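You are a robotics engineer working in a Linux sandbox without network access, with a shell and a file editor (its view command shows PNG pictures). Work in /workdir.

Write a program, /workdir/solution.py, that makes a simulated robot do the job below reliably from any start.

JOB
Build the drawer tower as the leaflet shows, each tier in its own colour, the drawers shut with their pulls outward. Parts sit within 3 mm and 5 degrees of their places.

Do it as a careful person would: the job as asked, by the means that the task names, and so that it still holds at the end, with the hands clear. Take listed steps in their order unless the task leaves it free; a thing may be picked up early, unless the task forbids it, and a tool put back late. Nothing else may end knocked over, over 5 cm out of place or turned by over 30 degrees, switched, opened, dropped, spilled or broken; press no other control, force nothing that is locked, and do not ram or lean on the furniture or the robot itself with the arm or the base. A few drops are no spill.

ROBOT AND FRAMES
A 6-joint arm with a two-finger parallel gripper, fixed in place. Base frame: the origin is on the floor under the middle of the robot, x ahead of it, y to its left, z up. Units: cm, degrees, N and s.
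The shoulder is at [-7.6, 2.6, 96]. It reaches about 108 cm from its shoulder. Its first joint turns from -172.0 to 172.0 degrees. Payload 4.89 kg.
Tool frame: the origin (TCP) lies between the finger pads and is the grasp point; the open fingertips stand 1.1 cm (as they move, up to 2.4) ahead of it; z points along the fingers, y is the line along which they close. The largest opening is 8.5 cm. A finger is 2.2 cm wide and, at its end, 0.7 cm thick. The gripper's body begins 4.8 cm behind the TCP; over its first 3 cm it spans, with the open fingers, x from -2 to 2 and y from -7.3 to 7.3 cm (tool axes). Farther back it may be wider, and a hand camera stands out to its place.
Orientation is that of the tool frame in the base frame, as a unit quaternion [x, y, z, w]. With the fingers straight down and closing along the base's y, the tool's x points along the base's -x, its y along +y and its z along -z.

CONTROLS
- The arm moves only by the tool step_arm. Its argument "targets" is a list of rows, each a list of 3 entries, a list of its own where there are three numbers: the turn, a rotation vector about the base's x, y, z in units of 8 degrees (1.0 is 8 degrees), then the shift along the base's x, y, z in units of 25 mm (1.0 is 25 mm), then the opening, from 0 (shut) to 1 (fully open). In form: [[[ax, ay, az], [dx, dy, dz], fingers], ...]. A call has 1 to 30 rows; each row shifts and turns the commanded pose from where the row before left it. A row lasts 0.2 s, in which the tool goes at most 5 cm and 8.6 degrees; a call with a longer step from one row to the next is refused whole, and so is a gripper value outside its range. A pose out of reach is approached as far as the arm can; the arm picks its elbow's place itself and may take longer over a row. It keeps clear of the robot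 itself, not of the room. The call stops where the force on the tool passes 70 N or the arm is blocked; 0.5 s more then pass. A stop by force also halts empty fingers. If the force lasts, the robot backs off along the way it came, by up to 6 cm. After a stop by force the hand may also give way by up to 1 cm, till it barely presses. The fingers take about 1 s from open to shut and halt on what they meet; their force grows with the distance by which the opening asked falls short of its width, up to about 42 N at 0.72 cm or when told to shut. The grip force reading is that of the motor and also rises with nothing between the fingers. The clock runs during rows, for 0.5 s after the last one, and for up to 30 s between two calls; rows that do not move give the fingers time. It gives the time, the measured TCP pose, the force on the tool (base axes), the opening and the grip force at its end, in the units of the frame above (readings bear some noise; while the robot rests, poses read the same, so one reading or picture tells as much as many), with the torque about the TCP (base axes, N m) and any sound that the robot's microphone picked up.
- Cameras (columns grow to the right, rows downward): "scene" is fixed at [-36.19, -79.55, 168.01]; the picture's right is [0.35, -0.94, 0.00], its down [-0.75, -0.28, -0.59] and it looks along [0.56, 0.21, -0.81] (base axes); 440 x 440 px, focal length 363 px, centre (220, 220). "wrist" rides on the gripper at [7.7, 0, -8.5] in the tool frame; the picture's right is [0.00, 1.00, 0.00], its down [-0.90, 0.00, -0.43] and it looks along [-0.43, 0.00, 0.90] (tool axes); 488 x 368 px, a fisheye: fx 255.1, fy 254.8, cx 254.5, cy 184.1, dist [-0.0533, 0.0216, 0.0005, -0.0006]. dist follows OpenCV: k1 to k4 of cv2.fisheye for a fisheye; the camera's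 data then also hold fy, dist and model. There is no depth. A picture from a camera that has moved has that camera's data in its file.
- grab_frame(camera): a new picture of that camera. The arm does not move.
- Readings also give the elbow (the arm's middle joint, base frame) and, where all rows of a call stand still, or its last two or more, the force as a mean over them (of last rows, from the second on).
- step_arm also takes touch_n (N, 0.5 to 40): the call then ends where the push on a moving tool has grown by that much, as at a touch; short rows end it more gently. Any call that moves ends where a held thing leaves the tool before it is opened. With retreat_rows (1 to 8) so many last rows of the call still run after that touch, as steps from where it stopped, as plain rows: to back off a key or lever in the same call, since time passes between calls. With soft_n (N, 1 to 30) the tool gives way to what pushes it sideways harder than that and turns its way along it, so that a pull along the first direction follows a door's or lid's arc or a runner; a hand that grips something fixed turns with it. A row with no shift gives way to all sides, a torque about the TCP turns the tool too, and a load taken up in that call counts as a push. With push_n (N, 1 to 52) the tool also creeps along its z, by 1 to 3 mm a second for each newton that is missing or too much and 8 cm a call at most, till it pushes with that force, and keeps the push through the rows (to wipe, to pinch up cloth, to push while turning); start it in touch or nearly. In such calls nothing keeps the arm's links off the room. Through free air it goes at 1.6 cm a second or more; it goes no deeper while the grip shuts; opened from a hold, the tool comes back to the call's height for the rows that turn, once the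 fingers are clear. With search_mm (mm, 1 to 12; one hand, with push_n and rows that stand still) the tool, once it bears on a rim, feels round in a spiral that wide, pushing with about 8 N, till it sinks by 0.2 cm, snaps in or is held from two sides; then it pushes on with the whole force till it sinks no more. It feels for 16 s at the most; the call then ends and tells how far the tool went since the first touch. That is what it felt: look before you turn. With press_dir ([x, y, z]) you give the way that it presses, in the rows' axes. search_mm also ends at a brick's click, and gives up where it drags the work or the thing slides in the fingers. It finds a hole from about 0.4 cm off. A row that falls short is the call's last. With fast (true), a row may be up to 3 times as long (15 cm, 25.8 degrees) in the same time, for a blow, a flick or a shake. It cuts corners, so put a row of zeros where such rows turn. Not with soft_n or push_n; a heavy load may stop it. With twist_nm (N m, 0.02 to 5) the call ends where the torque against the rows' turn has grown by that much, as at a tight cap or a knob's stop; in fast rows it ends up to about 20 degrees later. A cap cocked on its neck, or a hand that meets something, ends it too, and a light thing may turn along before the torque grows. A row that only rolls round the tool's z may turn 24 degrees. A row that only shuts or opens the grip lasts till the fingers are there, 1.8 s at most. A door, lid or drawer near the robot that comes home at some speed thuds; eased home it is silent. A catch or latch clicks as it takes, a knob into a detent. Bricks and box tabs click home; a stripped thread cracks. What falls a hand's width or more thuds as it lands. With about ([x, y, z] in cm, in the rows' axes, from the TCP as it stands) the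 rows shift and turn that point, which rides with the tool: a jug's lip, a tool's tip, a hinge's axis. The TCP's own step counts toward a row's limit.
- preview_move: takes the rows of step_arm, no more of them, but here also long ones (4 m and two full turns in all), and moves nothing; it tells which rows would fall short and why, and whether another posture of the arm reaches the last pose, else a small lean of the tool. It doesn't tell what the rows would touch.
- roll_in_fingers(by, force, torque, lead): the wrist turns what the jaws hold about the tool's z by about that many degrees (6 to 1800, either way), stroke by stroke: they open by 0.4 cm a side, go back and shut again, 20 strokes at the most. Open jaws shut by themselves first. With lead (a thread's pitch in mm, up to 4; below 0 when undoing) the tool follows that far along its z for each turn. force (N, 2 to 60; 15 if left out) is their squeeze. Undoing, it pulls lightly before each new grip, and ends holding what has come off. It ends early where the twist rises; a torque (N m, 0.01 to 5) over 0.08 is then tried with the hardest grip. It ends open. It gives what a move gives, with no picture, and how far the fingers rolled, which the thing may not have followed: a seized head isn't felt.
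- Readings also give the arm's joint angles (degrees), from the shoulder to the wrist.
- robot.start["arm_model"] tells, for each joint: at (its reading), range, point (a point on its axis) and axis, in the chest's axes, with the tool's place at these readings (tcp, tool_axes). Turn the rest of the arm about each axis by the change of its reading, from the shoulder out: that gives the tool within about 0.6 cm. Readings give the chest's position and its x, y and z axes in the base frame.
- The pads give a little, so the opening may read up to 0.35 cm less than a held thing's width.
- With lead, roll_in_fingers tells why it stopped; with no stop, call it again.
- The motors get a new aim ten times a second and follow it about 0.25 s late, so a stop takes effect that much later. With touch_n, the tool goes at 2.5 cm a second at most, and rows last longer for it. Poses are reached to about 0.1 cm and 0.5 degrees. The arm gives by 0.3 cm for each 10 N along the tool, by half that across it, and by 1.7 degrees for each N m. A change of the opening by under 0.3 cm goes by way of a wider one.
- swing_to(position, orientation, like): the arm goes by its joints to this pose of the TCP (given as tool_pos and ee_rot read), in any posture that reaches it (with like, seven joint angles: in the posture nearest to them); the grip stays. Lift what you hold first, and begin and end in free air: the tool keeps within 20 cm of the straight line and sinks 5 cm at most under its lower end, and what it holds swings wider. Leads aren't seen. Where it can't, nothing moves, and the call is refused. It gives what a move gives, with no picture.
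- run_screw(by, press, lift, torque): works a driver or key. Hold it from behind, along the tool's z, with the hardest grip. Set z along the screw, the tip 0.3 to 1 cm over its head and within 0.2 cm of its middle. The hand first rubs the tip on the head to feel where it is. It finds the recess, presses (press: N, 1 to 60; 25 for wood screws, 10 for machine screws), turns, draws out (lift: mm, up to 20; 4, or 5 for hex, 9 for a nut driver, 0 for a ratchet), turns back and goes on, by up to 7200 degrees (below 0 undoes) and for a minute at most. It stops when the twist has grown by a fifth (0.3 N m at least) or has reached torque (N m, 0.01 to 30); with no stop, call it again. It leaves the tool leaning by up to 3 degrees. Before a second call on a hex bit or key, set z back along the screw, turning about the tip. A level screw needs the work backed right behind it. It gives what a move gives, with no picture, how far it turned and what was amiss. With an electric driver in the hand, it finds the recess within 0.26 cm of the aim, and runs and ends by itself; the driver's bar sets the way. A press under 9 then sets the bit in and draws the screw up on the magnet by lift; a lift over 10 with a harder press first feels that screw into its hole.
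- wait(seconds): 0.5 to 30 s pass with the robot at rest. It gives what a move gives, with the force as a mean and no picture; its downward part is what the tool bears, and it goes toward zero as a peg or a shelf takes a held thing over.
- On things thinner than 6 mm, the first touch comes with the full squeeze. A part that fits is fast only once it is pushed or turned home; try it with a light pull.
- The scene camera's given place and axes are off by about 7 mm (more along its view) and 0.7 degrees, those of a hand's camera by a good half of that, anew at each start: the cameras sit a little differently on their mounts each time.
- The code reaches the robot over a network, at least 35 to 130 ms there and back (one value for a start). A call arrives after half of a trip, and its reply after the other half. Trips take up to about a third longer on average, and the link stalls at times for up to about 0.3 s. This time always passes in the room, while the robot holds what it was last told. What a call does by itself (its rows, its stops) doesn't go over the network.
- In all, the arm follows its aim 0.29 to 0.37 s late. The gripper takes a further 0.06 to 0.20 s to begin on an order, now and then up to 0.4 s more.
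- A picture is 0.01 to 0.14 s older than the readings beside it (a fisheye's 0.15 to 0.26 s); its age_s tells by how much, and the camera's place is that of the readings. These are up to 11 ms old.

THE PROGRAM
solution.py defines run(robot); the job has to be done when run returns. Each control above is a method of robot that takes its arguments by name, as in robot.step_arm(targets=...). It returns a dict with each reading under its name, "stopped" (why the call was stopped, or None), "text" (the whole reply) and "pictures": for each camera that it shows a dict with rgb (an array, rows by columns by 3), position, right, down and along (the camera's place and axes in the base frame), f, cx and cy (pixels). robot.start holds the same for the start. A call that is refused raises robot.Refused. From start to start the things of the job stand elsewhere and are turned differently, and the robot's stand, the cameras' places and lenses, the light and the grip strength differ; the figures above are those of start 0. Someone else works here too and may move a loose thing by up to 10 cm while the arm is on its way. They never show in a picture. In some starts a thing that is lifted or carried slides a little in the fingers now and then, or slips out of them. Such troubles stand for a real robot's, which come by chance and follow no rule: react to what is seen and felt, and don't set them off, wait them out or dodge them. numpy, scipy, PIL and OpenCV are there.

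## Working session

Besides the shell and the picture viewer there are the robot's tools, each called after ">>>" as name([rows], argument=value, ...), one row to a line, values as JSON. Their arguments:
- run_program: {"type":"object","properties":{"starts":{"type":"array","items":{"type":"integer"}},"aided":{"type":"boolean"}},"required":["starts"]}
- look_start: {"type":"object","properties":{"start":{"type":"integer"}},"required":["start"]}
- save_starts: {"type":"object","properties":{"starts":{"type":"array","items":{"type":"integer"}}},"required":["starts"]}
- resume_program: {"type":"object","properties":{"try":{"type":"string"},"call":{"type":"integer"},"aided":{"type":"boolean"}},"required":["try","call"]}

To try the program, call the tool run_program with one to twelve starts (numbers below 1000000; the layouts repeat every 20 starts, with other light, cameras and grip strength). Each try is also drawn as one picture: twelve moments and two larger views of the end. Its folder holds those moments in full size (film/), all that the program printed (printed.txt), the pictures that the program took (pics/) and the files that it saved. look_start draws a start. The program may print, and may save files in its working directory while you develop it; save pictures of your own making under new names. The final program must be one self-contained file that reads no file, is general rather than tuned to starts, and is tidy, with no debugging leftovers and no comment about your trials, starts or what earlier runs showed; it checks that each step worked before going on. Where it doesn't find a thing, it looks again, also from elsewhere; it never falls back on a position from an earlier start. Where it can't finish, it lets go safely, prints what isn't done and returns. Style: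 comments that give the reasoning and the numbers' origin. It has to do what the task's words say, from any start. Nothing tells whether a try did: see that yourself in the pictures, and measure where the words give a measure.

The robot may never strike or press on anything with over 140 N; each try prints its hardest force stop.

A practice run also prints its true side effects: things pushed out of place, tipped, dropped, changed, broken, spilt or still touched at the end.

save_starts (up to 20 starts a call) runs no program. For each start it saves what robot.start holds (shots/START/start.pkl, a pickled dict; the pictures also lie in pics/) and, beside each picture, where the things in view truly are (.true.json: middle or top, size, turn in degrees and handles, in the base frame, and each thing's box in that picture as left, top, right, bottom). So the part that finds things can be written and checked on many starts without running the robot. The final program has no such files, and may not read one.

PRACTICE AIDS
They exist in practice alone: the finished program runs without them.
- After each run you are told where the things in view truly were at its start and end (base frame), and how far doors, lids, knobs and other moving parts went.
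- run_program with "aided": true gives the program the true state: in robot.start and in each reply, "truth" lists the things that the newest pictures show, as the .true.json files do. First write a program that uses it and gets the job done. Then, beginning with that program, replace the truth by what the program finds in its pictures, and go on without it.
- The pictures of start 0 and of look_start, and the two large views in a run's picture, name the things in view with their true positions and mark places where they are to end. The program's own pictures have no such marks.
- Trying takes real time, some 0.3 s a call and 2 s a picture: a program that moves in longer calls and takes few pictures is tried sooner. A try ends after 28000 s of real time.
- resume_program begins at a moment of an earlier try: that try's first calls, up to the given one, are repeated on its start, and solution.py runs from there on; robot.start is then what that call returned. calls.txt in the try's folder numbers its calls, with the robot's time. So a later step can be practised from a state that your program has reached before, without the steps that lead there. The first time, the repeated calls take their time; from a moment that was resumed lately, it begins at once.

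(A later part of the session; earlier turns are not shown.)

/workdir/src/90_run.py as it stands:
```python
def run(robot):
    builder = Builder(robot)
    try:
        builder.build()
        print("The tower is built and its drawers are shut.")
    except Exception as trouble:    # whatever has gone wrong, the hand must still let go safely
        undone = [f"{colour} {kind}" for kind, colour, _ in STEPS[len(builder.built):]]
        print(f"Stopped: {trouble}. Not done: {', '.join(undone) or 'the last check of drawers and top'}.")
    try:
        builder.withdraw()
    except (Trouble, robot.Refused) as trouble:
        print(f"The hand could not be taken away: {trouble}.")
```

```bash
cd /workdir; cat src/80_builder.py
```

```text
# ---------------------------------------------------------------------------
# Handling the parts.
# ---------------------------------------------------------------------------

class Builder(Planner):
    def pick(self, part, grip):
        arm = self.arm
        # A part that has been found at the same place again and again is there, even if it shows poorly from close by.
        expected, enough = part.pose, max(0.42, BORNE_OUT - 0.06 * len(self.failed))
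        self.failed.append(grip)
        arm.set_fingers(max(grip.open, PEEP))
        self.go(self.hover_over(part, grip))
        seen = self.refit(part, [self.look()], enough)
        if not seen and not part.upright:       # it may lie in another way than it seemed to, so it has to be found anew
            self.loose.remove(part)
        if not seen or abs(between(expected, part.pose)[5]) > 10:
            raise Trouble(f"the {part} does not stand as it was last seen")
        self.reach_for(part, grip)
        self.close_on(part, grip)
        self.failed.clear()
        self.loose.remove(part)
        self.vacated.append(part.at(part.pose))
        if part.kind not in RACKED:
            self.measure_held(resting=True)
        arm.line(shift(z=LIFT[part.kind]) @ arm.aim, stride=1.0, rest=2)
        log("  lifted", arm.gap, arm.force, arm.reply["time"])
        self.measure_held()

    def reach_for(self, part, grip):
        """From over the part, feel down until it is between the fingers."""
        arm, above, way = self.arm, self.hover_over(part, grip, 1.0), self.way_out(part, grip)
        arm.set_fingers(grip.open)
        arm.line(above, rest=1)
        arm.settle(above, within=0.07)
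        if not arm.line(shift(*way * between(arm.pose, part.pose @ grip.taking)[2]) @ arm.aim, stride=0.5, rest=1, touch_n=5):
            arm.line(shift(*way * 5) @ arm.aim)
            raise Trouble(f"the fingers met something on their way down to the {part}")

    def close_on(self, part, grip, tipped=True):
        """The fingers centre the part and square it to themselves; in their own plane it stays as it was."""
        arm = self.arm
        off = untwist(inverse(arm.pose) @ part.pose @ (grip.taking if tipped else grip.tool))
        arm.set_fingers(0)
        arm.follow([], 2)
        log("  gripped", arm.gap, arm.reply["finger_force"], arm.force, off)
        if abs(arm.gap - grip.width) > min(0.4, grip.width / 2):
            arm.set_fingers(grip.open)
            raise Trouble(f"the fingers did not close on the {part}")
        self.in_hand = self.as_taken = twist(off * (1, 0, 1, 0, 1, 0)) @ inverse(grip.tool)
        self.held, self.grip, arm.holding = part, grip, grip.width

    def release(self):
        arm, part = self.arm, self.held
        part.pose = arm.pose @ self.in_hand
        self.held = None
        arm.set_fingers(self.grip.width + LET_GO)
        arm.follow([], 1)
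        return part

    def rise_from(self, part):
        """Up out of the part, to where it can be seen between the fingers."""
        arm = self.arm
        rise = between(arm.pose, self.hover_over(part, self.grip))[2] + 1
        arm.line(shift(*self.way_out(part, self.grip) * min(rise, HEADROOM)) @ arm.aim, stride=1.0)
        arm.set_fingers(WIDEST if self.paths.room(arm.pose, WIDEST, self.things()) > 0.8 else arm.opening)
        arm.follow([], 1)
        return self.look()

    def lower(self, depth, force):
        """Down by up to this much. True if the push has grown by `force` before that."""
        return not self.arm.line(shift(z=-depth) @ self.arm.aim, stride=0.2 if depth < 2.5 else 0.35, touch_n=force)

    def set_down(self, goal):
        """Put the held part on the table or a tray, by feel."""
        self.go(shift(z=3) @ goal @ inverse(self.in_hand))
        self.measure_held()
        self.arm.line(shift(z=TRAY + 0.7) @ goal @ inverse(self.in_hand), stride=0.5, touch_n=4)
        self.lower(TRAY + 1.5, 2.5)
        part = self.release()
        part.pose = levelled(part.at(nudged(goal, between(goal, part.pose) * (1, 1, 1, 0, 0, 1))))
        self.loose.append(part)
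        if not self.refit(part, [self.rise_from(part)]):
            raise Trouble(f"the {part} does not stand where it was put")

    # --- From above ---

    def vantages(self, over, parts):
        """A held plate hides what is under it. These poses beside `over` leave most of the parts in view."""
        points = np.vstack([carry(part.pose, part.shape.points[::3]) for part in parts])

        def worth(tool):
            seen = self.held_view.imagined_from(tool).visible(points, [self.held.at(tool @ self.in_hand)])
            return seen.mean() - length(between(over, tool)) / 100
        return sorted((shift(x, y, 1) @ over for x, y in itertools.product(range(-12, 13, 3), repeat=2)), key=worth)[:-12:-1]

    def sight(self, place):
        """Bring the held part near its place and measure both in one picture, so that the camera's errors cancel."""
        kind = self.held.kind
        # A side would come within 1 mm of the back wall, so it keeps outboard while it is below its top.
        outboard = shift(0.6 * np.sign(place[0, 3]) if kind == "side" else 0)
        over = shift(z=LEAD_IN[kind] + 1.5) @ self.datum(kind, place) @ outboard @ place @ inverse(self.in_hand)
        hovers = self.vantages(over, self.tier_at(place)[1:]) if kind in ("deck", "top") else []
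        self.go(next((hover for hover in hovers if self.way_to(hover)), over))
        goal = self.datum(kind, place, [self.measure_held()]) @ place
        if kind in ("side", "deck", "top"):     # else they end at the back of their play, which adds up over six joints
            goal = shift(*-0.05 * self.tower[:3, 1]) @ goal
        if hovers:
            self.arm.line(shift(z=LEAD_IN[kind] + 3) @ goal @ inverse(self.in_hand), stride=2.0, rest=2)
            self.measure_held()
        return goal

    def square_up(self, goal):
        """Stand a side that has slid on its tabs, just beside their slots, and grip it anew."""
        arm, part, beside = self.arm, self.held, goal @ shift(0, 0.7, LEAD_IN["side"])
        arm.line(shift(z=0.7) @ beside @ inverse(self.in_hand), stride=0.3, rest=1, touch_n=3)
        if self.lower(1.8, 2.5):
            standing = untwist(inverse(beside) @ arm.pose @ self.in_hand)
            log("  stood", standing)
            part.pose = beside @ shift(y=standing[1])
            arm.set_fingers(self.grip.width + 0.5)      # so little that it cannot fall over
            arm.line(part.pose @ self.grip.tool, stride=0.3, rest=2, touch_n=4)
            self.close_on(part, self.grip, tipped=False)
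        arm.line(shift(z=0.6) @ arm.aim, stride=0.5, rest=2)
        self.measure_held()
        if self.slid:       # a slide that is only imagined would make it seem home when it stands on its tabs
            self.in_hand = self.as_taken

    def back_off(self, ready):
        """Up from what the held part has met, to see whether that has moved it in the fingers."""
        self.arm.line(shift(z=max(0, between(self.arm.pose, ready)[2]) + 0.7) @ self.arm.aim, stride=0.5, rest=2)
        self.measure_held()

    def feel_in(self, goal):
        """Lower the held part to this pose. If it meets something on the way, raise it again and say False."""
        arm, depth, home = self.arm, LEAD_IN[self.held.kind], goal @ inverse(self.in_hand)
        target = ready = shift(z=depth + 0.3) @ home
        for _ in range(3 * arm.line(ready, stride=0.5, rest=1, touch_n=4)):
            arm.settle(target)
            self.lower(between(home, arm.pose)[2] + 0.8, 4)
            log("  seat", untwist(inverse(goal) @ arm.pose @ self.in_hand), arm.gap)
            if between(home, arm.pose)[2] < min(depth / 2, 1.2):
                return True
            # The joints lag unevenly as they start, so it may have strayed. It now barely presses and can be slid over.
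            target = shift(z=between(ready, arm.pose)[2] + 0.03) @ ready
            if length(between(arm.pose, target)[:2]) < 0.06:
                break
        self.back_off(ready)
        return False

    def ease_in(self, goal):
        """The same for the wide drawer, which has only 1 mm to spare on each side.

        It dips its left edge between the sides and moves over to the left one, which leaves room for the right
        edge. It comes down 7 mm ahead of the back wall, and is slid back just above the floor.
        """
        arm = self.arm
        way = [goal @ shift(x, y, z) @ turn(y=roll) @ inverse(self.in_hand) for x, y, z, roll in (
            (0.13, -0.7, WALL + 0.7, -3), (0.13, -0.7, WALL, -3), (-0.17, -0.7, WALL, -3), (-0.17, -0.7, WALL - 0.7, 0),
            (0, -0.7, WALL - 1.2, 0), (0, -0.7, 0.6, 0), (0, 0, 0.6, 0))]
        for pose in way:
            if not arm.line(pose, stride=0.3, rest=1, touch_n=3):
                log("  seat", untwist(inverse(goal) @ arm.pose @ self.in_hand), arm.gap)
                self.back_off(way[0])
                return False
            arm.settle(pose, 0.07, 0.1)
            log("  eased", untwist(inverse(goal) @ arm.pose @ self.in_hand), arm.force)
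        self.lower(1.2, 3)
        log("  seat", untwist(inverse(goal) @ arm.pose @ self.in_hand), arm.gap)
        return True

    def insert(self, approach):
        """Put the held part into the pose that `approach` brings it over, and let go. The tabs' chamfers
        catch an error of 1.5 mm, so where it does not go in, places that far around are tried."""
        kind = self.held.kind
        for radius, angles in ((0.15, (90, 270, 0, 180)), (0.2, (45, 225, 135, 315)), (0.32, range(0, 360, 45))):
            goal = approach()
            for count, aside in enumerate([(0, 0), (0, 0), *(radius * turn(z=angle)[:2, 0] for angle in angles)]):
                if kind == "side" and (count == 2 or self.slid):
                    self.square_up(goal)
                if (self.ease_in if kind == "wide drawer" else self.feel_in)(goal @ shift(*aside)):
                    part = self.release()
                    part.pose = goal
                    return part
        raise Trouble(f"the {self.held} does not go in")

    def seat(self, place):
        part = self.insert(lambda: self.sight(place))
        part.place = place
        self.built.append(part)
        view = self.rise_from(part)
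        if part.kind == "divider":      # seen edge-on, it would look the same if it stood up at one end
            self.arm.line(shift(*-2 * place[0, 3] * self.tower[:3, 0]) @ self.arm.aim, rest=2)
            view = self.look()
        self.check_built(part, [view])

    def lay_down(self, goal):
        def approach():
            self.go(shift(z=LEAD_IN[self.held.kind] + 1.5) @ goal @ inverse(self.in_hand))
            self.measure_held()
            return goal

        if self.held.kind not in RACKED:
            return self.set_down(goal)
        self.loose.append(self.insert(approach))
        self.rise_from(self.loose[-1])

    # --- From the front ---

    def thread(self, goal, outward, out):
        """Push the held drawer on till it stands `out` or catches on the tower's front; returns how far it stands out.

        Its back passes the sides' front edges at 9.45 cm and the start of the deck's middle rib at 8.9 cm.
        Between these it is eased outward, away from the rib, as it can no longer catch on the side.
        """
        arm, way = self.arm, goal[:3, 1]

        def push(by, stride):
            arm.line(shift(*way * by) @ arm.aim, stride, rest=1, touch_n=2.5)
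            log("  slid", untwist(inverse(goal) @ arm.pose @ self.in_hand), arm.force, bool(arm.stopped))
            return -untwist(inverse(goal) @ arm.pose @ self.in_hand)[1]

        left = push(1.1, 0.15)
        for _ in range(4):
            if 8.55 < left < 9.35:
                arm.line(shift(*outward * 0.11 - way * max(0, 9.2 - left)) @ arm.aim, stride=0.15, rest=1)
                left = push(max(left, 9.2) - 8.3, 0.15)
        for _ in range(3):
            if BALANCED < left < 8.55:
                left = push(left - out, 0.4)
        return left

    def slide_in(self, place):
        """Put the held drawer most of the way into its opening, let go, and push it shut."""
        arm = self.arm
        out = self.left_out(self.grip, self.tower @ place, self.things()) or 3.8
        # Right before the tower the hand hides it, so it is measured from farther off.
        goal = self.datum("small drawer", place, self.face_tower(place[2, 3] + 2)) @ place
        way, outward = goal[:3, 1], goal[:3, 0] * np.sign(place[0, 3])
        self.go(goal @ shift(0, -11, 0.25) @ inverse(self.in_hand))
        # It has about 1 mm to spare on each side, and 2 mm above and below when it is 0.24 cm up.
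        for inward, up in ((0.05, 0.27), (0.17, 0.38), (0.05, 0.45), (0.1, 0.12), (-0.08, 0.3), (0.28, 0.3), (0.1, 0.6)):
            self.measure_held()
            ready = shift(*outward * -inward) @ goal @ shift(0, -10.3, up) @ inverse(self.in_hand)
            arm.line(ready, stride=0.5, rest=1)
            arm.settle(ready, upright=0.06)
            left = self.thread(goal, outward, out)
            if left < BALANCED:
                break
            arm.line(shift(*way * (left - 11)) @ arm.aim, stride=0.5, rest=2)
        else:
            raise Trouble(f"the {self.held} catches on the tower")
        arm.line(shift(z=-0.15) @ arm.aim)
        part = self.release()
        part.pose, part.place = goal @ shift(y=-left), place
        self.built.append(part)
        arm.line(shift(*way * -4.5) @ arm.aim, stride=1.0)
        self.shut(part)
        self.check_built(part, self.face_tower(place[2, 3] + 2))

    def shut(self, drawer):
        """Push on the drawer's pull with the shut fingers until it is home."""
        arm, goal, way = self.arm, self.tower @ drawer.place, self.tower[:3, 1]
        out = -untwist(inverse(goal) @ drawer.pose)[1]
        # The front edge of the fingertips passes 0.4 cm under the pull, which ends 5.97 cm from the middle.
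        home = goal @ shift(0, -5.97 + 0.1, 1.88) @ pointing(90, 20) @ shift(1.1, 0, -tip_ahead(0))
        before = shift(*way * -(out + 1.2)) @ home
        if length(between(arm.pose, before)[:3]) > 7:
            farther = shift(*way * -3) @ before     # out of reach before a tower that stands near the robot
            self.go(farther if self.way_to(farther) else before)
        arm.set_fingers(0)
        arm.line(before, stride=1.5, rest=1)
        arm.line(shift(*way * -0.6) @ home, stride=0.4, rest=1, touch_n=3)
        for _ in range(3):
            arm.line(shift(*way * (between(arm.pose, home)[:3] @ way)) @ arm.aim, stride=0.1, rest=1, touch_n=2)
            short = between(arm.pose, home)[:3] @ way
            log("  pushed", (arm.stopped or "")[:30], round(short, 2), arm.force)
            if short < 0.08:
                break
        drawer.pose = goal @ shift(y=-max(0, short))
        arm.line(shift(*way * -3) @ arm.aim, stride=1.0)

    # --- Checking ---

    def measure_error(self, part, views):
        """How far a built part is off its place (shift and turn), or None if it is not seen there.

        Edges of like colour are faint and easily mistaken, so its own place counts unless another is clearly better.
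        """
        goal, others = self.datum(part.kind, part.place, views) @ part.place, self.things(part)
        placed, astray = part.at(goal), part.at(part.pose)
        fit([placed], views, others, goal, (0.1, 0.15, 0.05, 0.2, 0.2, 0.6), reaches=(3, 2, 2))
        fit([astray], views, others, part.pose, (0.3, 0.3, 0.1, 1, 1, 2), (0.3, 0.6, 0, 0, 0, 1.5))
        trial = max(placed, astray, key=lambda trial: support([trial], views, others) + 0.08 * (trial is placed))
        error, score = untwist(inverse(goal) @ trial.pose), support([trial], views, others)
        log("  check", views[0].id, part, round(score, 2), error, "" if trial is placed else "ASTRAY %.2f" % support([placed], views, others))
        if score > 0.45 and "drawer" in part.kind:
            part.pose = goal @ twist(error * (1, 1, 0, 0, 0, 1))
        return error if score > 0.45 else None

    def check_built(self, part, views):
        """A part that none of three looks shows in its place counts as loose again."""
        # Drawers may still stand out. A divider's ends show poorly, but the drawer's walls hold them.
        limits = (0.3, 5 if "drawer" in part.kind else 1 if part.kind == "divider" else 0.3, 0.3, 4, 4, 4)
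        for aside in (None, 25, -25):
            if aside:
                views = self.face_tower(part.place[2, 3] + 2, aside) + views[-1:] * (aside > 0)
            error = self.measure_error(part, views)
            if error is not None and (np.abs(error) < limits).all():
                return
        self.built.remove(part)
        if error is not None:
            part.pose = self.datum(part.kind, part.place) @ part.place @ twist(error)
            self.loose.append(part)
        raise Trouble(f"the {part} is not in its place")

    def leans(self, side, views):
        """Has this built side tipped outward? The back wall keeps it from tipping inward."""
        sign, others = np.sign(side.place[0, 3]), self.things(side)
        hinge = self.tower @ shift(*side.place[:3, 3]) @ shift(sign * side.shape.high[0])
        scores = []
        for lean, span in ((0, 0), (13, 3), (19, 3)):
            trial = side.at(hinge @ turn(y=sign * lean) @ inverse(hinge) @ side.pose)
            fit([trial], views, others, hinge, (0.06, 0.1, 0.05, 1e-3, 0.5 + span, 0.4), (0, 0, 0, 0, span, 0), (3, 2, 2))
            scores.append(support([trial], views, others))
        log("  side", views[0].id, side, np.round(scores, 2), "LEANS" * bool(max(scores) > scores[0] + 0.15))
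        return max(scores) > scores[0] + 0.15

    def straighten(self, side):
        """Push the side's upper edge with the shut fingers till it is 1 mm from upright; it leans out by 1.5 cm at most."""
        arm, sign = self.arm, np.sign(side.place[0, 3])
        spot = self.tower @ shift(*side.place[:3, 3]) @ shift(sign * (side.shape.high[0] + 0.1 + 1.1), 0, 3.8 + tip_ahead(0))
        outward, up = shift(*sign * 1.9 * self.tower[:3, 0]), np.array([0, 0, 4])
        homes = [spot @ pointing(heading) for heading in (0, 180)]
        home = next((home for home in homes if self.free_line(outward @ home, up, 0, self.things())), None)
        if home is None:
            raise Trouble(f"the {side} leans and cannot be reached")
        arm.set_fingers(0)
        self.go(shift(*up) @ outward @ home)
        if arm.line(outward @ home, stride=0.5, touch_n=4):
            arm.line(home, stride=0.2, rest=1, touch_n=3)
        log("  straightened", arm.stopped, arm.force, between(home, arm.pose))
        arm.line(shift(*up) @ outward @ home, stride=1.0)

    def check_sides(self, place):
        """Before a plate is fetched for this place: a side that was tipped by over 10 degrees stays so, and would miss its slots."""
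        below = place @ shift(z=-WALL)
        for last in (False, False, True):
            views = self.face_tower(below[2, 3] + 2)
            self.datum("side", below, views)
            tipped = [side for side in self.tier_at(below) if side.kind == "side" and self.leans(side, views)]
            if not tipped:
                return
            if last:
                raise Trouble(f"the {tipped[0]} does not stand upright")
            for side in tipped:
                self.straighten(side)

    def inspect(self):
        """Work on the tower may have jarred a drawer, so see that all are shut."""
        for tier in range(3):
            drawers = [part for part in self.built if "drawer" in part.kind and abs(part.place[2, 3] - floor_of(tier)) < 1]
            for attempt in range(4):
                views = self.face_tower(floor_of(tier) + 2, (0, 25, -25, 0)[attempt])
                errors = [self.measure_error(part, views) for part in drawers]
                # Drawers are pushed to 1 mm, and within 3 mm they count as shut.
                ajar = [part for part, error in zip(drawers, errors) if error is None or error[1] < -0.2]
                if not ajar:
                    break
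                for part in ajar:
                    self.shut(part)
            else:
                raise Trouble(f"the {ajar[0]} is not seen to be shut")

    def true_up(self):
        """Pushing the drawers in takes up the play of the six joints, all backward, by up to 3 mm in all.
        So the fingers close on the top's rim where it ought to be, which draws it over the base again."""
        arm = self.arm
        base, top = (next(part for part in self.built if part.kind == kind) for kind in ("base", "top"))
        for last in (False, False, True):
            views = self.face_tower(floor_of(1) + 2)
            self.datum("deck", shift(z=floor_of(1)), views)
            seen = [part.at(part.pose) for part in (base, top)]
            for trial, part in zip(seen, (base, top)):
                fit([trial], views, self.things(part), trial.pose, (0.3, 0.3, 1e-3, 1e-3, 1e-3, 1), (0.35, 0.35, 0, 0, 0, 0), (3, 2, 2))
            lean = (inverse(seen[0].pose) @ seen[1].pose)[1, 3]
            log("  lean", views[0].id, untwist(inverse(seen[0].pose) @ seen[1].pose))
            grip = next((grip for grip in grips_for("top") if abs(grip.tool[1, 1]) > 0.9 and self.can_take(top, grip, self.things(top))), None)
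            final = last or grip is None
            if abs(lean) < (0.25 if final else 0.12):
                return
            if final:
                raise Trouble("the tower's top does not stand right over its base")
            self.go(self.hover_over(top, grip))
            self.datum("cup", top.place @ shift(z=PLATE), [self.look()])
            self.reach_for(top.at(top.pose @ shift(y=-np.clip(lean, -0.25, 0.25))), grip)
            arm.set_fingers(0)
            arm.follow([], 2)
            log("  trued", arm.gap, arm.force)
            arm.set_fingers(grip.open)
            arm.follow([], 1)
            arm.line(shift(z=5) @ arm.aim, stride=1.0)

    # --- The steps ---

    def site_base(self, base):
        for site in self.tower_sites(base):
            plan = self.plan([base], site, self.can_lower)
            if plan:
                self.pick(*plan[:2])
                self.set_down(site)
                self.loose.remove(base)
                base.place = STEPS[0][2]
                self.built.append(base)
                return
        drawers = sorted((part for part in self.loose if part.kind == "small drawer"),
                         key=lambda part: length(part.middle[:2] - self.workplace))
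        if not any(self.restage([drawer]) for drawer in drawers):
            raise Trouble("there is no free place for the base")

    def restage(self, parts, goal=None):
        """Stand one of the parts in the open: out of the way, or turned so that one grip serves from there
        to the goal. False if there is no way to."""
        for spot in self.resting_places(parts[0]):
            if goal is None or self.plan([parts[0].at(spot)], goal, self.can_build, but=parts[:1]):
                plan = self.plan(parts, spot, self.can_lower)
                if plan:
                    self.pick(*plan[:2])
                    self.lay_down(plan[2])
                    return True
        return False

    def add(self, kind, colour, place):
        parts = [part for part in self.loose if (part.kind, part.colour) == (kind, colour)]
        if not parts:
            raise Trouble(f"no {colour} {kind} was found")
        if kind == "base":
            return self.site_base(parts[0])
        goal = self.datum(kind, place) @ place
        if any(self.restage([part], goal) or self.restage([part]) for part in parts if not part.upright):
            return
        if kind in PLATES:
            self.check_sides(place)
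        plan = self.plan([part for part in parts if part.upright], goal, self.can_build)
        # A grip that has failed twice is only tried again if there is no other way.
        if (plan is None or self.failed.count(plan[1]) >= 2) and self.restage(parts, goal):
            return
        if plan is None:        # it may have been mistaken, so it has to be found anew
            self.loose.remove(parts[0])
            self.look_around(parts[0].middle)
            raise Trouble(f"the {parts[0]} cannot be reached")
        part, grip, way = plan
        log("plan", part, round(grip.cost, 1), self.kinematics.joints(part.pose @ grip.taking), self.kinematics.joints(way @ grip.tool))
        self.pick(part, grip)
        (self.slide_in if kind == "small drawer" else self.seat)(place @ inverse(goal) @ way)

    # --- When something has gone wrong ---

    def put_aside(self):
        """Put the held part back into its rack, or down in the open, so that it can be taken anew."""
        for spot in self.resting_places(self.held):
            way = self.way_round(self.held, self.grip, spot, self.can_lower, self.things())
            if way is not None:
                return self.lay_down(way)
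        raise Trouble(f"there is nowhere to put the {self.held}")

    def recover(self):
        """Empty the hand and find out anew how things stand."""
        arm, spot = self.arm, self.arm.pose[:3, 3]
        if self.held and not arm.holding:
            self.held = None
            arm.set_fingers(self.grip.width + LET_GO)
        if self.paths.room(arm.pose, arm.gap, self.things(), self.load(), arm.joints) < 1:
            with contextlib.suppress(Trouble):      # as far as the arm reaches
                arm.line(shift(z=4) @ arm.pose, stride=0.5, touch_n=8)
        if self.held:
            self.put_aside()
        if len(self.built) > 1:
            place = STEPS[min(len(self.built), len(STEPS) - 1)][2]
            views = self.face_tower(place[2, 3], 25) + self.face_tower(place[2, 3], -25)
            self.measure_built(self.tier_at(place), self.built, views)
        if len(self.built) == 1:    # someone may have moved the bare base
            base = self.built[0]
            if not self.refit(base, self.look_at(base.middle, 26, [0, 30, -30])):
                self.vacated.append(self.built.pop())
                self.look_around(base.middle)
        self.look_around(spot)
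        self.search()

    def persist(self, action, mend=lambda: None):
        """Carry out the action; after trouble, mend things and try again."""
        for attempt in range(TRIES):
            try:
                if attempt:
                    mend()
                return action()
            except (Trouble, self.robot.Refused) as trouble:
                print(f"Trouble: {trouble}.")
                log("TROUBLE", trouble, "call", self.robot.n, self.arm.reply["time"])
                note(self, "t%02d%d.st" % (len(self.built), attempt))
        raise Trouble(f"{TRIES} tries in a row failed")

    def build(self):
        if not self.surveyed:
            self.persist(self.take_stock)
        for _ in range(3 * len(STEPS)):     # a part may have to be stood aside first
            if len(self.built) == len(STEPS):
                note(self, "s18.st")
                try:
                    return self.persist(self.inspect)
                finally:
                    self.persist(self.true_up)
            log("STEP", len(self.built), STEPS[len(self.built)][:2], self.arm.reply["time"], "call", self.robot.n)
            note(self, "s%02d.st" % len(self.built))
            self.persist(lambda: self.add(*STEPS[len(self.built)]), self.recover)
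        raise Trouble("the work does not get on")

    def withdraw(self):
        """Lay down what is still held, in the open if the arm gets there, and take the hand away."""
        arm = self.arm
        if arm.holding:
            with contextlib.suppress(Trouble, StopIteration):
                aside = next(self.resting_places(self.held)) - arm.pose @ self.in_hand
                self.go(shift(*aside[:2, 3], 3) @ arm.pose)
        if arm.holding:
            self.lower(arm.pose[2, 3] - TABLE, 3)
            self.release()
            arm.line(shift(z=8) @ arm.aim, stride=1.0)
        self.held = None
        if self.leaflet:
            self.go(shift(*self.kinematics.spot(48, self.ahead, 108)) @ pointing(self.ahead))


TRIES = 7
```

```bash
cd /workdir; cat src/20_shapes.py src/65_grips.py src/70_surveyor.py src/75_planner.py src/90_run.py | head -c 29500
```

```text
# ---------------------------------------------------------------------------
# The kit. Sizes were measured by fitting these models to close pictures from
# many sides. Each part's x runs across the tower, y to its back and z up.
# ---------------------------------------------------------------------------

class Shape:
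    """A solid made of boxes, less `cut`, plus `extra`, with points along its edges.

    With `taper`, its foot is narrower than its top by that share.
    """

    SPACING = 0.3

    def __init__(self, solid, cut=(), extra=(), taper=0.0):
        spans = np.array([*solid, *cut, *extra], float).reshape(-1, 3, 2)
        self.grid = [np.unique(spans[:, a].round(3)) for a in range(3)]
        cells = np.stack(np.meshgrid(*[(g[1:] + g[:-1]) / 2 for g in self.grid], indexing="ij"), -1)
        self.filled = np.zeros(cells.shape[:3], bool)
        for i, span in enumerate(spans):
            inside = ((cells > span[:, 0]) & (cells < span[:, 1])).all(-1)
            self.filled[inside] = not len(solid) <= i < len(solid) + len(cut)
        self.boxes = self._merge_cells()
        self.low, self.high = self.boxes[:, 0].min(0), self.boxes[:, 1].max(0)
        self.outline = np.array([[self.low, self.high]])
        self.middle, self.radius = (self.low + self.high) / 2, length(self.high - self.low) / 2
        self.corners = np.array(list(itertools.product(*zip(self.low, self.high))))
        self.balls = balls_in(self.outline, 0.7)
        self._trace_edges()
        self.probes = self.points + 0.012 * self.outward    # just outside the boxes, to tell which points are hidden
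        self.points[:, :2] *= 1 - taper * (1 - self.points[:, 2:] / self.high[2])
        self._spot_faces()

    def _merge_cells(self):
        left, boxes = self.filled.copy(), []
        while left.any():
            low = np.argwhere(left)[0]
            high = low + 1
            for a in range(3):
                step = np.eye(3, dtype=int)[a]
                while high[a] < left.shape[a] and self.filled[tuple(map(slice, low, high + step))].all():
                    high = high + step
            left[tuple(map(slice, low, high))] = False
            boxes.append([[self.grid[a][end[a]] for a in range(3)] for end in (low, high)])
        return np.array(boxes)

    def _trace_edges(self):
        """A grid line is an outer edge where one of its four cells is filled, an inner one with three."""
        rows, padded = [], np.pad(self.filled, 1)
        for a in range(3):
            b, c = (a + 1) % 3, (a + 2) % 3
            cells = padded.transpose(a, b, c)[1:-1]
            for j, k in itertools.product(range(len(self.grid[b])), range(len(self.grid[c]))):
                first = 0
                for four, run in itertools.groupby(map(tuple, cells[:, j:j + 2, k:k + 2].reshape(-1, 4))):
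                    last = first + len(list(run))
                    begin, end = self.grid[a][first] + 0.1, self.grid[a][last] - 0.1   # corners are blurred
                    first = last
                    if sum(four) not in (1, 3) or end - begin < 0.07:
                        continue
                    outer = sum(four) == 1
                    odd = four.index(outer)
                    point, outward = np.zeros(3), np.zeros(3)
                    point[[b, c]] = self.grid[b][j], self.grid[c][k]
                    outward[[b, c]] = (np.array([odd // 2, odd % 2]) * 2 - 1) * (-1 if outer else 1)
                    count = max(1, int((end - begin) / self.SPACING))
                    for i in range(count):
                        point[a] = begin + (i + 0.5) / count * (end - begin)
                        rows.append([*point, *np.eye(3)[a], *outward, outer, a * 10000 + j * 100 + k])
        rows = np.array(rows)
        self.points, self.along, self.outward = rows[:, :3], rows[:, 3:6], rows[:, 6:9]
        self.outer = rows[:, 9] > 0
        _, self.line, counts = np.unique(rows[:, 10], return_inverse=True, return_counts=True)
        self.rarity = counts[self.line] ** -0.7     # short edges tell parts apart; long ones are everywhere

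    def _spot_faces(self):
        """Points just off the surface, to read the part's colour at."""
        spots = []
        for low, high in self.boxes:
            counts = np.maximum(1, ((high - low) / 1.2).astype(int))
            for a, side in itertools.product(range(3), (0, 1)):
                axes = [low[i] + (np.arange(counts[i]) + 0.5) / counts[i] * (high - low)[i] for i in range(3)]
                axes[a] = [high[a] + 0.02 if side else low[a] - 0.02]
                spots += itertools.product(*axes)
        spots = np.array(spots)
        self.spots = spots[box_distance(spots, self.boxes) > 0.01]


TABLE = 75.0        # height of the table's top
TRAY = 0.5          # the floor of the kit's trays lies this much higher
PLATE = 0.8         # thickness of base, decks and top
FEET = 0.2          # under the base
WALL = 4.6          # clear height of a tier
TIER = PLATE + WALL
ROUNDED = 0.03      # edges are rounded, so they appear this much lower
FACE = PLATE - ROUNDED
SIDE_X = 6.55       # middle of the side panels' slots
GROOVE_X = 2.0      # middle of the wide drawer's grooves


def slots(*middles):
    return mirrored(mirrored([(6.25, 6.85, y - 0.65, y + 0.65, -1, 1) for y in middles], 0), 1)


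def drawer(half, extra=()):
    """Origin under the middle of the box; the pull points to -y."""
    return Shape([(-half, half, -4.65, 4.65, 0, 4.2 - ROUNDED), (-1.27, 1.27, -5.97, -4.65, 2.28, 2.67)],
                 [(0.24 - half, half - 0.24, -4.42, 4.42, 0.28, 5)], extra)


FLOOR = (-7.15, 7.15, -5, 5, 0, FACE)
BACK = (-6.02, 6.02, 4.63, 5, FACE, 5.3 - ROUNDED)
RIBS = mirrored(mirrored([(x - 0.1, x + 0.1, 4.0, 4.42, 0.28, 3.35)
                          for x in (GROOVE_X - 0.32, GROOVE_X + 0.32)], 0), 1)
SHAPES = {
    "base": Shape([FLOOR, BACK], slots(1.4)),
    "deck": Shape([FLOOR, BACK, (-0.05, 0.05, -4.3, 4.63, FACE, 1.1)], slots(1.4, 3.6)),
    "top": Shape([FLOOR, (-5.82, 5.82, -4.61, 4.61, FACE, 2.4 - ROUNDED)],
                 slots(3.6) + [(-5.5, 0.69, -4.3, 4.3, FACE, 3), (1.03, 5.5, -4.3, -0.46, FACE, 3),
                               (1.03, 5.5, -0.12, 4.3, FACE, 3)]),
    # A side's origin lies under its body, between the lower tabs. The tabs are chamfered, so they look slimmer.
    "side": Shape([(-0.435, 0.435, -4.95, 4.95, 0, WALL - ROUNDED)]
                  + mirrored([(-0.18, 0.18, 3.02, 4.06, WALL - ROUNDED, WALL + 0.68), (-0.2, 0.2, 0.85, 1.95, -0.7, 0)], 1)),
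    "divider": Shape([(-0.14, 0.14, -4.3, 4.3, 0, 3.68)]),
    "wide drawer": drawer(5.94, RIBS),
    "small drawer": drawer(2.86),
    # The cup's upright corners are well rounded, so they are cut back.
    "cup": Shape([(-2.12, 2.12, -2.12, 2.12, 0, 6.2 - ROUNDED)],
                 [(-1.89, 1.89, -1.89, 1.89, 0.25, 7)] + mirrored(mirrored([(2, 3, 2, 3, -1, 7)], 0), 1), taper=0.08),
    # The leaflet is an A3 sheet with a stand behind it. Room is spared for the scene camera's or hand camera's error.
    "sheet": Shape([(-21, 21, 0, 0.3, 0, 29.7)]),
    "leaflet from afar": Shape([(-22.5, 22.5, -1.5, 3, 0, 31.2)]),
    "leaflet": Shape([(-21.6, 21.6, -0.4, 3, 0, 30.3)]),
}

# What the kit holds, in the order in which it is looked for: large and hard to mistake first.
# A deck's few edges would also fit the top, but not the other way round.
KIT = [("base", "pink", 1), ("top", "blue", 1), ("deck", "blue", 1), ("deck", "white", 1),
       ("wide drawer", "pink", 1), ("small drawer", "blue", 2), ("small drawer", "white", 2),
       ("cup", "pink", 1), ("side", "blue", 2), ("side", "white", 2), ("side", "pink", 2),
       ("divider", "yellow", 2)]

PLATES = ("base", "deck", "top")
RACKED = {"side": 3.6, "divider": 3.0}      # these cannot stand by themselves and come in racks, so far apart

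# Turns about z that leave a part looking and fitting the same.
ALIKE = {"side": (0, 180), "divider": (0, 180), "cup": (0, 90, 180, 270)}

# How the boxes may come to lie after a fall. Their open side is toward -y, where the hand comes from.
UPRIGHT, ON_BACK = np.eye(4), turn(z=180) @ turn(x=-90)
TUMBLED = {"small drawer": [ON_BACK, turn(y=90) @ ON_BACK, turn(y=-90) @ ON_BACK, turn(y=180)],
           "wide drawer": [ON_BACK], "cup": [ON_BACK]}


class Part:
    def __init__(self, kind, colour, pose):
        self.kind, self.colour, self.shape, self.pose = kind, colour, SHAPES[kind], pose
        self.facing = 0.0       # how much speaks for this end being the front
        self.place = None       # in the tower's frame, once it is built in

    def __str__(self):
        return f"{self.colour} {self.kind}"

    @property
    def middle(self):
        return carry(self.pose, self.shape.middle)

    @property
    def upright(self):
        return tilt_of(self.pose) < 45

    def at(self, pose):
        return Part(self.kind, self.colour, pose)


# ---------------------------------------------------------------------------
# Where the parts belong, and where they can be held.
# ---------------------------------------------------------------------------

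def floor_of(tier):
    """Height above the table of the surface on which tier 0, 1, 2 or the top's load (3) stands."""
    return FEET + tier * TIER + PLATE


DRAWER_Y = -0.15    # shut, as the leaflet's view from above shows it: 1 mm short of the back wall
SMALL_X = 3.1       # midway between the deck's middle rib and a side

WIDE_PLACE = shift(0, DRAWER_Y, floor_of(0))

# The leaflet's steps 1 to 11: kind, colour and place in the tower's frame.
STEPS = [
    ("base", "pink", shift(z=FEET)),
    *[("side", "pink", shift(x, 0, floor_of(0))) for x in (-SIDE_X, SIDE_X)],
    ("wide drawer", "pink", WIDE_PLACE),
    *[("divider", "yellow", shift(x, DRAWER_Y, floor_of(0) + 0.28)) for x in (-GROOVE_X, GROOVE_X)],
    ("deck", "white", shift(z=FEET + TIER)),
    *[("side", "white", shift(x, 0, floor_of(1))) for x in (-SIDE_X, SIDE_X)],
    ("deck", "blue", shift(z=FEET + 2 * TIER)),
    *[("side", "blue", shift(x, 0, floor_of(2))) for x in (-SIDE_X, SIDE_X)],
    ("top", "blue", shift(z=FEET + 3 * TIER)),
    *[("small drawer", colour, shift(x, DRAWER_Y, floor_of(tier)))
      for tier, colour in ((1, "white"), (2, "blue")) for x in (-SMALL_X, SMALL_X)],
    ("cup", "pink", shift(3.265, 2.09, floor_of(3))),
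]

# For each kind: the lowest point that the fingertips may reach (x, y, z), the axis along which the
# fingers close, the width between them, and a cost for being off balance.
BACK_WALL = [(x, 4.815, 1.9, "y", 0.37, abs(x) / 2) for x in (0, -3, 3)]
HOLDS = {
    "base": BACK_WALL,
    "deck": BACK_WALL,
    "top": [(0.86, 1.25, 0.9, "x", 0.34, 0), (0.86, -1.85, 0.9, "x", 0.34, 0.3), (2.9, -0.29, 0.9, "y", 0.34, 0.8),
            (-1.3, 4.455, 0.9, "y", 0.31, 2), (-1.3, -4.455, 0.9, "y", 0.31, 2)],
    "side": [(0, y, 1.8, "x", 0.87, abs(y) / 2) for y in (0, -2.5, 2.5)],
    "divider": [(0, y, 2.25, "x", 0.3, abs(y)) for y in (0, -2, 2)],
    "wide drawer": [(0, -4.54, 2.87, "y", 0.25, 0), (-3.9, -4.54, 2.0, "y", 0.25, 2), (3.9, -4.54, 2.0, "y", 0.25, 2),
                    (0, 4.54, 2.0, "y", 0.25, 0), (-5.84, 0, 2.0, "x", 0.25, 1), (5.84, 0, 2.0, "x", 0.25, 1)],
    # The higher hold passes over a tray's rim.
    "small drawer": [(0, y, z, "x", 5.8, abs(y) / 6 + 2 * (z - 1.3)) for y in (0, -3.2, 3.2) for z in (1.3, 1.9)]
                    + [(x, 4.54, 2.0, "y", 0.25, 2 + abs(x)) for x in (0, -0.9, 0.9)]
                    + [(0, -4.54, 2.87, "y", 0.25, 2.5),
                       (-2.755, 0, 2.0, "x", 0.25, 1.5), (2.755, 0, 2.0, "x", 0.25, 1.5)],
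    "cup": [(0, 0, 3.2, axis, 4.2, 0) for axis in "xy"],
}

PEEP = 5.0      # gap through which the camera sees a part between the fingers
BALANCED = 4.1  # a drawer that stands out less than this has its weight on the deck
HEADROOM = 7.0  # the hand rises so far to come clear of a side
LET_GO = 1.0    # how much wider than a part the fingers open to leave it
# How far a part must rise to be out of its rack, and how far it sinks into its place in the tower.
LIFT = {"side": 6.5, "divider": 4.5, "base": 3, "deck": 3, "top": 3, "wide drawer": 3, "small drawer": 3, "cup": 3}
LEAD_IN = {"side": 0.7, "divider": 3.87, "deck": 0.7, "top": 0.7, "wide drawer": 4.6, "cup": 1.6}


class Grip:
    """The tool's pose in a part's frame, with the fingers' gap when holding and when passing it.

    The hand leans only about the line along which the fingers close. Where that does not reach a far side,
    the fingers come askew by `tip` and so tip the side, as far as its tabs' play in the rack allows.
    """

    def __init__(self, hold, heading, lean, tip):
        x, y, z, _, self.width, cost = hold
        self.cost = cost + abs(lean) / 10 + abs(tip) / 2
        self.open = min(WIDEST, self.width + 1.6 + abs(tip) / 8)
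        corner = 1.1 * abs(np.sin(np.radians(lean)))       # a leaning fingertip's corner dips
        # The tips move ahead as they close, so the shut fingers decide.
        self.tool = shift(x, y, z + corner) @ pointing(heading, lean) @ shift(z=-tip_ahead(self.width))
        self.taking = turn(y=tip) @ self.tool


@functools.cache
def grips_for(kind):
    """All grips, best first."""
    def too_deep(grip):     # a box that reaches in behind the pads makes the fingers curl
        points = carry(inverse(grip.tool), SHAPES[kind].points)
        return grip.width > 1 and (points[np.abs(points[:, 0]) < 2, 2] < tip_ahead(grip.width) - 4.5).any()

    tips = range(-12, 13, 4) if kind == "side" else [0]
    leans = range(-170, 181, 10) if kind in TUMBLED else range(-50, 51, 10)
    grips = (Grip(hold, (90 if hold[3] == "x" else 0) + side, lean, tip)
             for hold in HOLDS[kind] for side in (0, 180) for lean in leans for tip in tips)
    return sorted(itertools.filterfalse(too_deep, grips), key=lambda grip: grip.cost)


# ---------------------------------------------------------------------------
# Getting about and keeping track of the parts.
# ---------------------------------------------------------------------------

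class Surveyor:
    def __init__(self, robot):
        self.robot, self.arm = robot, Arm(robot)
        self.kinematics, self.paths = self.arm.kinematics, Paths(self.arm.kinematics)
        self.leaflet, self.loose, self.built = None, [], []
        self.held = self.grip = self.held_view = None
        self.in_hand = self.as_taken = None     # the held part's pose in the tool frame, now and at first
        self.usual = 1.0        # how well its edges showed when it was taken
        self.slid = False       # the held part has moved in the fingers
        self.vacated = []       # where parts stood before
        self.failed = []        # the grips that have come to nothing in the present step
        self.survey, self.surveyed, self.sweeps = [], [], 0

    def things(self, *but):
        return [part for part in [self.leaflet, *self.loose, *self.built] if part is not None and part not in but]

    @property
    def tower(self):
        return self.built[0].pose @ shift(z=-FEET)

    @property
    def ahead(self):
        """The bearing of the leaflet; the kit is laid out to both sides of it."""
        return self.kinematics.polar(self.leaflet.middle)[1]

    def load(self):
        return None if self.held is None else carry_balls(self.in_hand, self.held.shape.balls)

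    def way_to(self, goal):
        return self.paths.route(self.arm.pose, self.arm.joints, goal, self.arm.gap, self.things(), self.load())

    def go(self, goal, legs=None):
        arm = self.arm
        legs = legs or self.way_to(goal)
        if legs is None:
            raise Trouble("there is no clear way for the arm")
        if length(between(arm.aim, arm.pose)[:3]) > 0.6:
            arm.aim = arm.pose
        # Down among the parts, one may stand where it is not known, so the last stretch is felt for.
        guarded = len(legs) > 1 and self.paths.lowest(goal, arm.gap, self.load()) < self.paths.CRUISE
        arm.along(legs[:-1] if guarded else legs, rest=0 if guarded else 2)
        if guarded and not arm.line(goal, 0.5, rest=1, touch_n=8):
            raise Trouble("the hand met something on its way")

    def look(self):
        if self.held is not None:
            self.held.pose = self.arm.pose @ self.in_hand
        return self.arm.look()

    def look_at(self, spot, distance, turns, lean=0):
        """A picture of the spot, from the first of these headings (from straight out) that can be had."""
        bearing = self.kinematics.polar(spot)[1]
        for more, heading in itertools.product((0, 15, -15, 30, -30, 45), turns):
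            # The picture is clear of the fingers round a ray that is 11 degrees off the tool's z.
            camera = shift(*spot) @ pointing(bearing + heading, lean + more) @ turn(y=-11) @ shift(z=-distance)
            goal = camera @ turn(y=11) @ shift(-7.7, 0, 8.5)
            if self.paths.room(goal, self.arm.gap if self.held else WIDEST, self.things(), self.load()) > 1.5:
                legs = self.way_to(goal)
                if legs:
                    self.go(goal, legs)
                    if not self.held and self.arm.opening < WIDEST:
                        self.arm.set_fingers(WIDEST)
                    return [self.look()]
        return []

    def face_tower(self, height, aside=0):
        """A picture of the tower's front at this height."""
        spot = carry(self.tower, [0, -3, height])
        heading, distance = wrap(yaw_of(self.tower) + 90 - self.kinematics.polar(spot)[1]), 31 if self.held else 26
        # Between the robot and a near tower there may only be room to look from the side.
        views = (self.look_at(spot, distance, (heading + aside) * np.array([1, 0.5, 0]), 30)
                 or self.look_at(spot, distance + 4, heading + np.array([25, -25, 50, -50]) * (np.sign(aside) or 1), 30))
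        if not views:
            raise Trouble("the tower's front cannot be looked at")
        return views

    # --- Finding ---

    def sweep(self):
        """Pictures along two arcs round the hub, each time from other places."""
        views, stagger = [], (0, 7, -5)[self.sweeps % 3]
        self.sweeps += 1
        for radius, height, lean, bearings in ((52, 103, 0, (30, 8, -14, -36)), (74, 97, 12, (-36, -14, 8, 30))):
            for bearing in np.add(bearings, self.ahead + stagger):
                # The first joint may not get that far, and the tower may stand in the way.
                for up, less in itertools.product((0, 6), (0, 4, 8, 12)):
                    goal = shift(*self.kinematics.spot(radius, bearing + less, height + up)) @ pointing(bearing, lean)
                    legs = self.way_to(goal) if self.paths.room(goal, WIDEST, self.things(), self.load()) > 2 else None
                    if legs:
                        self.go(goal, legs)
                        views.append(self.look())
                        break
        if len(views) < 3:
            raise Trouble("the table cannot be looked over")
        return views

    def chart(self, views, spots, margin, cell):
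        """The leaflet and the tower have the kit's colours too, so they are left out."""
        return Chart(views, spots, margin, cell, [self.leaflet, *(part for part in self.built if part.kind in PLATES)])

    def whole_chart(self, views, cell):
        return self.chart(views, [self.kinematics.spot(r, self.ahead + b, 0) for r in (35, 110) for b in range(-55, 50, 5)], 2, cell)

    def missing(self, kind, colour, count):
        return count - sum((part.kind, part.colour) == (kind, colour) for part in [*self.things(), self.held] if part)

    def lacking(self):
        return [(kind, colour) for kind, colour, count in KIT if self.missing(kind, colour, count)]

    def rack_slots(self, kind):
        """The slots in which such parts stand or stood, and the next ones."""
        known = [part.pose for part in self.loose + self.vacated if part.kind == kind and in_rack(part)]
        slots = []
        for step, pose in itertools.product((0, 1, -1, 2, -2), known):
            slot = pose @ shift(step * RACKED[kind])
            if all(length((slot - other)[:3, 3]) > 1.5 for other in slots):
                slots.append(slot)
        return slots

    def find_missing(self, chart, kit=KIT):
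        for kind, colour, count in kit:
            while self.missing(kind, colour, count):
                # Racked parts hide each other and look like a tray's rim, so the first one found gives the rack.
                slots = kind in RACKED and self.rack_slots(kind)
                fallen = bool(self.surveyed)    # once the work has begun, a missing part may have been dropped
                choices = [slots or likely_places(kind, colour, chart, attitude)
                           for attitude in [UPRIGHT, *TUMBLED.get(kind, []) * fallen]]
                found = confirm(kind, colour, 1 if kind in RACKED else self.missing(kind, colour, count),
                                choices, chart.views, self.things(), fallen)
                self.loose += found
                if not found or kind not in RACKED:
                    break

    def calibrate_camera(self, views):
        """Seeing the same parts from all sides shows how the camera really sits on the hand."""
        target = min(self.loose, key=lambda part: abs(self.kinematics.polar(part.middle)[0] - 60))
        close = [view for distance, heading, lean in ((22, 0, 15), (27, -110, 0), (20, -60, -10), (20, 60, -10), (27, 110, 0))
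                 for view in self.look_at(target.middle, distance, [heading, 0.7 * heading], lean)]
        for _ in range(3):
            for view in close:
                align(view, self.loose)
            calibrate(self.loose, views + close, (4, 3, 2), 2)
        # The camera's height shows least well. But each part lies on the table or a tray, which ties it down.
        rises = np.linspace(-0.5, 0.5, 101)
        heights = np.array([underside(part) - TABLE for part in self.loose]) + rises[:, None]
        misfit = np.minimum(np.abs(heights), np.abs(heights - TRAY)).clip(0, 0.15).sum(1)
        rise = rises[(misfit + 0.2 * np.abs(rises)).argmin()]
        self.arm.mount[:3, 3] += rise * views[0].given[2, :3]
        for part in self.loose:
            part.pose = settled(part, nearest_views(part, views + close, 5), self.things(part)).pose
        calibrate(self.loose, views + close, (4, 3, 2, 2), 1e-3)
        # With the camera well placed, these views score 0.8 and more.
        if len(close) < 3 or min(support(self.loose, [view], []) for view in close) < 0.7:
            raise Trouble("the hand camera's pictures do not agree with each other")
        self.arm.agree_with_camera(views + close)
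        log("mount", untwist(self.arm.mount), rise, self.arm.offset)
        return close

    def review(self, views):
        """Forget the loose parts that these fresh views should show but do not; returns them."""
        gone = []
        for part in self.loose:
            showing = [view for view in views if shown(part, view, self.things(part)) > 0.6
                       and length(part.middle - view.camera[:3, 3]) < 40]
            if showing and not self.refit(part, nearest_views(part, showing, 2)):
                gone.append(part)
        self.loose = [part for part in self.loose if part not in gone]
        self.vacated += gone
        return gone

    def look_around(self, spot):
        """Take stock anew near this spot; a part may have been moved by up to 10 cm."""
        spot = np.r_[spot[:2], TABLE + 2]
        views = [view for turns in ([-50, -25], [0], [50, 25]) for view in self.look_at(spot, 31, turns)]
        self.review(views)
        self.find_missing(self.chart(views, spot, 22, 0.3))
        log("around", spot, len(views), "lacking", self.lacking())
        return views

    def search(self):
        """Look for the missing parts: along the racks from near by, then over the whole table."""
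        for kind in RACKED:
            slots = self.rack_slots(kind)
            if slots and any(lacked == kind for lacked, _ in self.lacking()):
                self.look_around(max((slot[:3, 3] for slot in slots[:6]), key=self.kinematics.polar))
        if self.lacking():
            views = self.sweep()
            self.review(views)
            self.find_missing(self.whole_chart(views, 0.35))
        log("search: lacking", self.lacking())

    def find_leaflet(self):
        """If the arm hides the leaflet from the scene camera, it turns aside."""
        hub, begin = shift(*self.kinematics.hub), self.arm.pose
        for angle in (0, 30, -15):
            if angle:
                self.arm.line(hub @ turn(z=angle) @ inverse(hub) @ begin, rest=2)
            self.leaflet = find_leaflet([self.arm.overview()], self.kinematics.hub)
            if self.leaflet:
                return
        raise Trouble("the leaflet was not found")

    def measure_leaflet(self, views):
        """The scene camera places it to about 3 cm. That is too coarse, as a part may be put right beside it."""
        sheet = Part("sheet", "white", self.leaflet.pose)
        foot = shift(*sheet.pose[:3, 3]) @ turn(z=yaw_of(sheet.pose))
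        fit([sheet], views, self.loose, foot, (3, 3, 1e-3, 1e-3, 1e-3, 4), (4, 4, 0, 0, 0, 4))
        log("leaflet", round(support([sheet], views, self.loose), 2), untwist(inverse(foot) @ sheet.pose @ turn(x=30)))
        if support([sheet], views, self.loose) > 0.75:
            self.leaflet = Part("leaflet", "white", sheet.pose)

    def take_stock(self):
        if self.leaflet is None:
            self.find_leaflet()
        if not self.sweeps:
            self.arm.unfold(self.ahead + 20)
        views, self.loose = self.sweep(), []
        for _ in range(2):      # the first parts found already show most of the camera's error
            if set(self.lacking()) & {entry[:2] for entry in KIT[:5]}:
                self.find_missing(self.whole_chart(views, 0.5), KIT[:5])
                calibrate(self.loose, views, (6, 5, 4, 3, 2), 2)
        if len(self.loose) < 3:
            raise Trouble("too few of the large parts were found to check the camera by")
        close = self.calibrate_camera(views)
        self.measure_leaflet(views + close)
        for part in self.review(close):
            close += self.look_around(part.middle)
        self.survey = views + close
        self.find_missing(self.whole_chart(self.survey, 0.35))
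        self.search()
        if self.lacking() and self.sweeps < 4:      # one part may have been taken for another, so begin anew once
            raise Trouble("no {1} {0} was found".format(*self.lacking()[0]))
        self.surveyed = [part.at(part.pose) for part in self.things()]

    # --- Measuring ---

    def refit(self, part, views, enough=BORNE_OUT):
        """Measure a resting part anew. False if it is no longer there."""
        others = self.things(part)
        trial = settled(part, views, others)
        trial.facing = part.facing
        face_about(trial, views, others)
        score = judge(trial, views, others)
        log("  refit", views[-1].id, part, round(score, 2), round(trial.facing, 1), between(part.pose, trial.pose))
        if score > enough:
            part.pose, part.facing = trial.pose, trial.facing
        return score > enough

    def measure_held(self, resting=False):
        """Take a picture and see how the part lies in the fingers; returns the picture."""
        view, part, tool, others = self.look(), self.held, self.arm.pose, self.things()
        pads = tool @ shift(z=tip_ahead(self.grip.width) - 1)
        if part.kind in RACKED:
            part.pose = tool @ self.as_taken
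            self.slid = track_edgewise(part, view, grip_frame(part, pads))
        elif resting:       # not lifted yet, so it is still level
            fit([part], [view], others, grip_frame(part, pads), (0.15, 0.1, 0.05, 0.3, 0.15, 0.5), (0.3, 0.15, 0, 0, 0, 0), (3, 2, 2))
            log("  taken", view.id, part, untwist(inverse(self.in_hand) @ inverse(tool) @ part.pose))
        else:
            track_held(part, view, others, grip_frame(part, pads), self.usual)
        score = support([part], [view], others)
        if score < 0.3:
            raise Trouble(f"the {part} is not seen in the fingers")
        self.in_hand, self.held_view, self.usual = inverse(tool) @ part.pose, view, score if resting else self.usual
        return view

    def measure_built(self, parts, riders, views):
        """Fit built parts as one; the riders, which include them, are moved along."""
        held = [self.held] if self.held else []
        move(riders, np.eye(4), untwist(nudge_of(riders, views, self.things(*riders) + held)))
        others = self.things(*parts) + held
        trials = steady_fit(parts, views, others)
        score = support(trials, views, others)
        log("  track", views[0].id, parts[0], round(score, 2), untwist(inverse(parts[0].pose) @ trials[0].pose)[[0, 1, 5]])
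        if score < 0.45:
            raise Trouble(f"the {parts[0]} is not seen where it was built")
        move(riders, np.eye(4), untwist(trials[0].pose @ inverse(parts[0].pose)))

    def tier_at(self, place):
        """The plates and sides round this place. Only they count, as each joint has a little play."""
        floor = self.tower[2, 3] + FEET + (place[2, 3] - 0.5) // TIER * TIER
        return [part for part in self.built
                if part.kind in (*PLATES, "side") and -0.3 < part.pose[2, 3]
```

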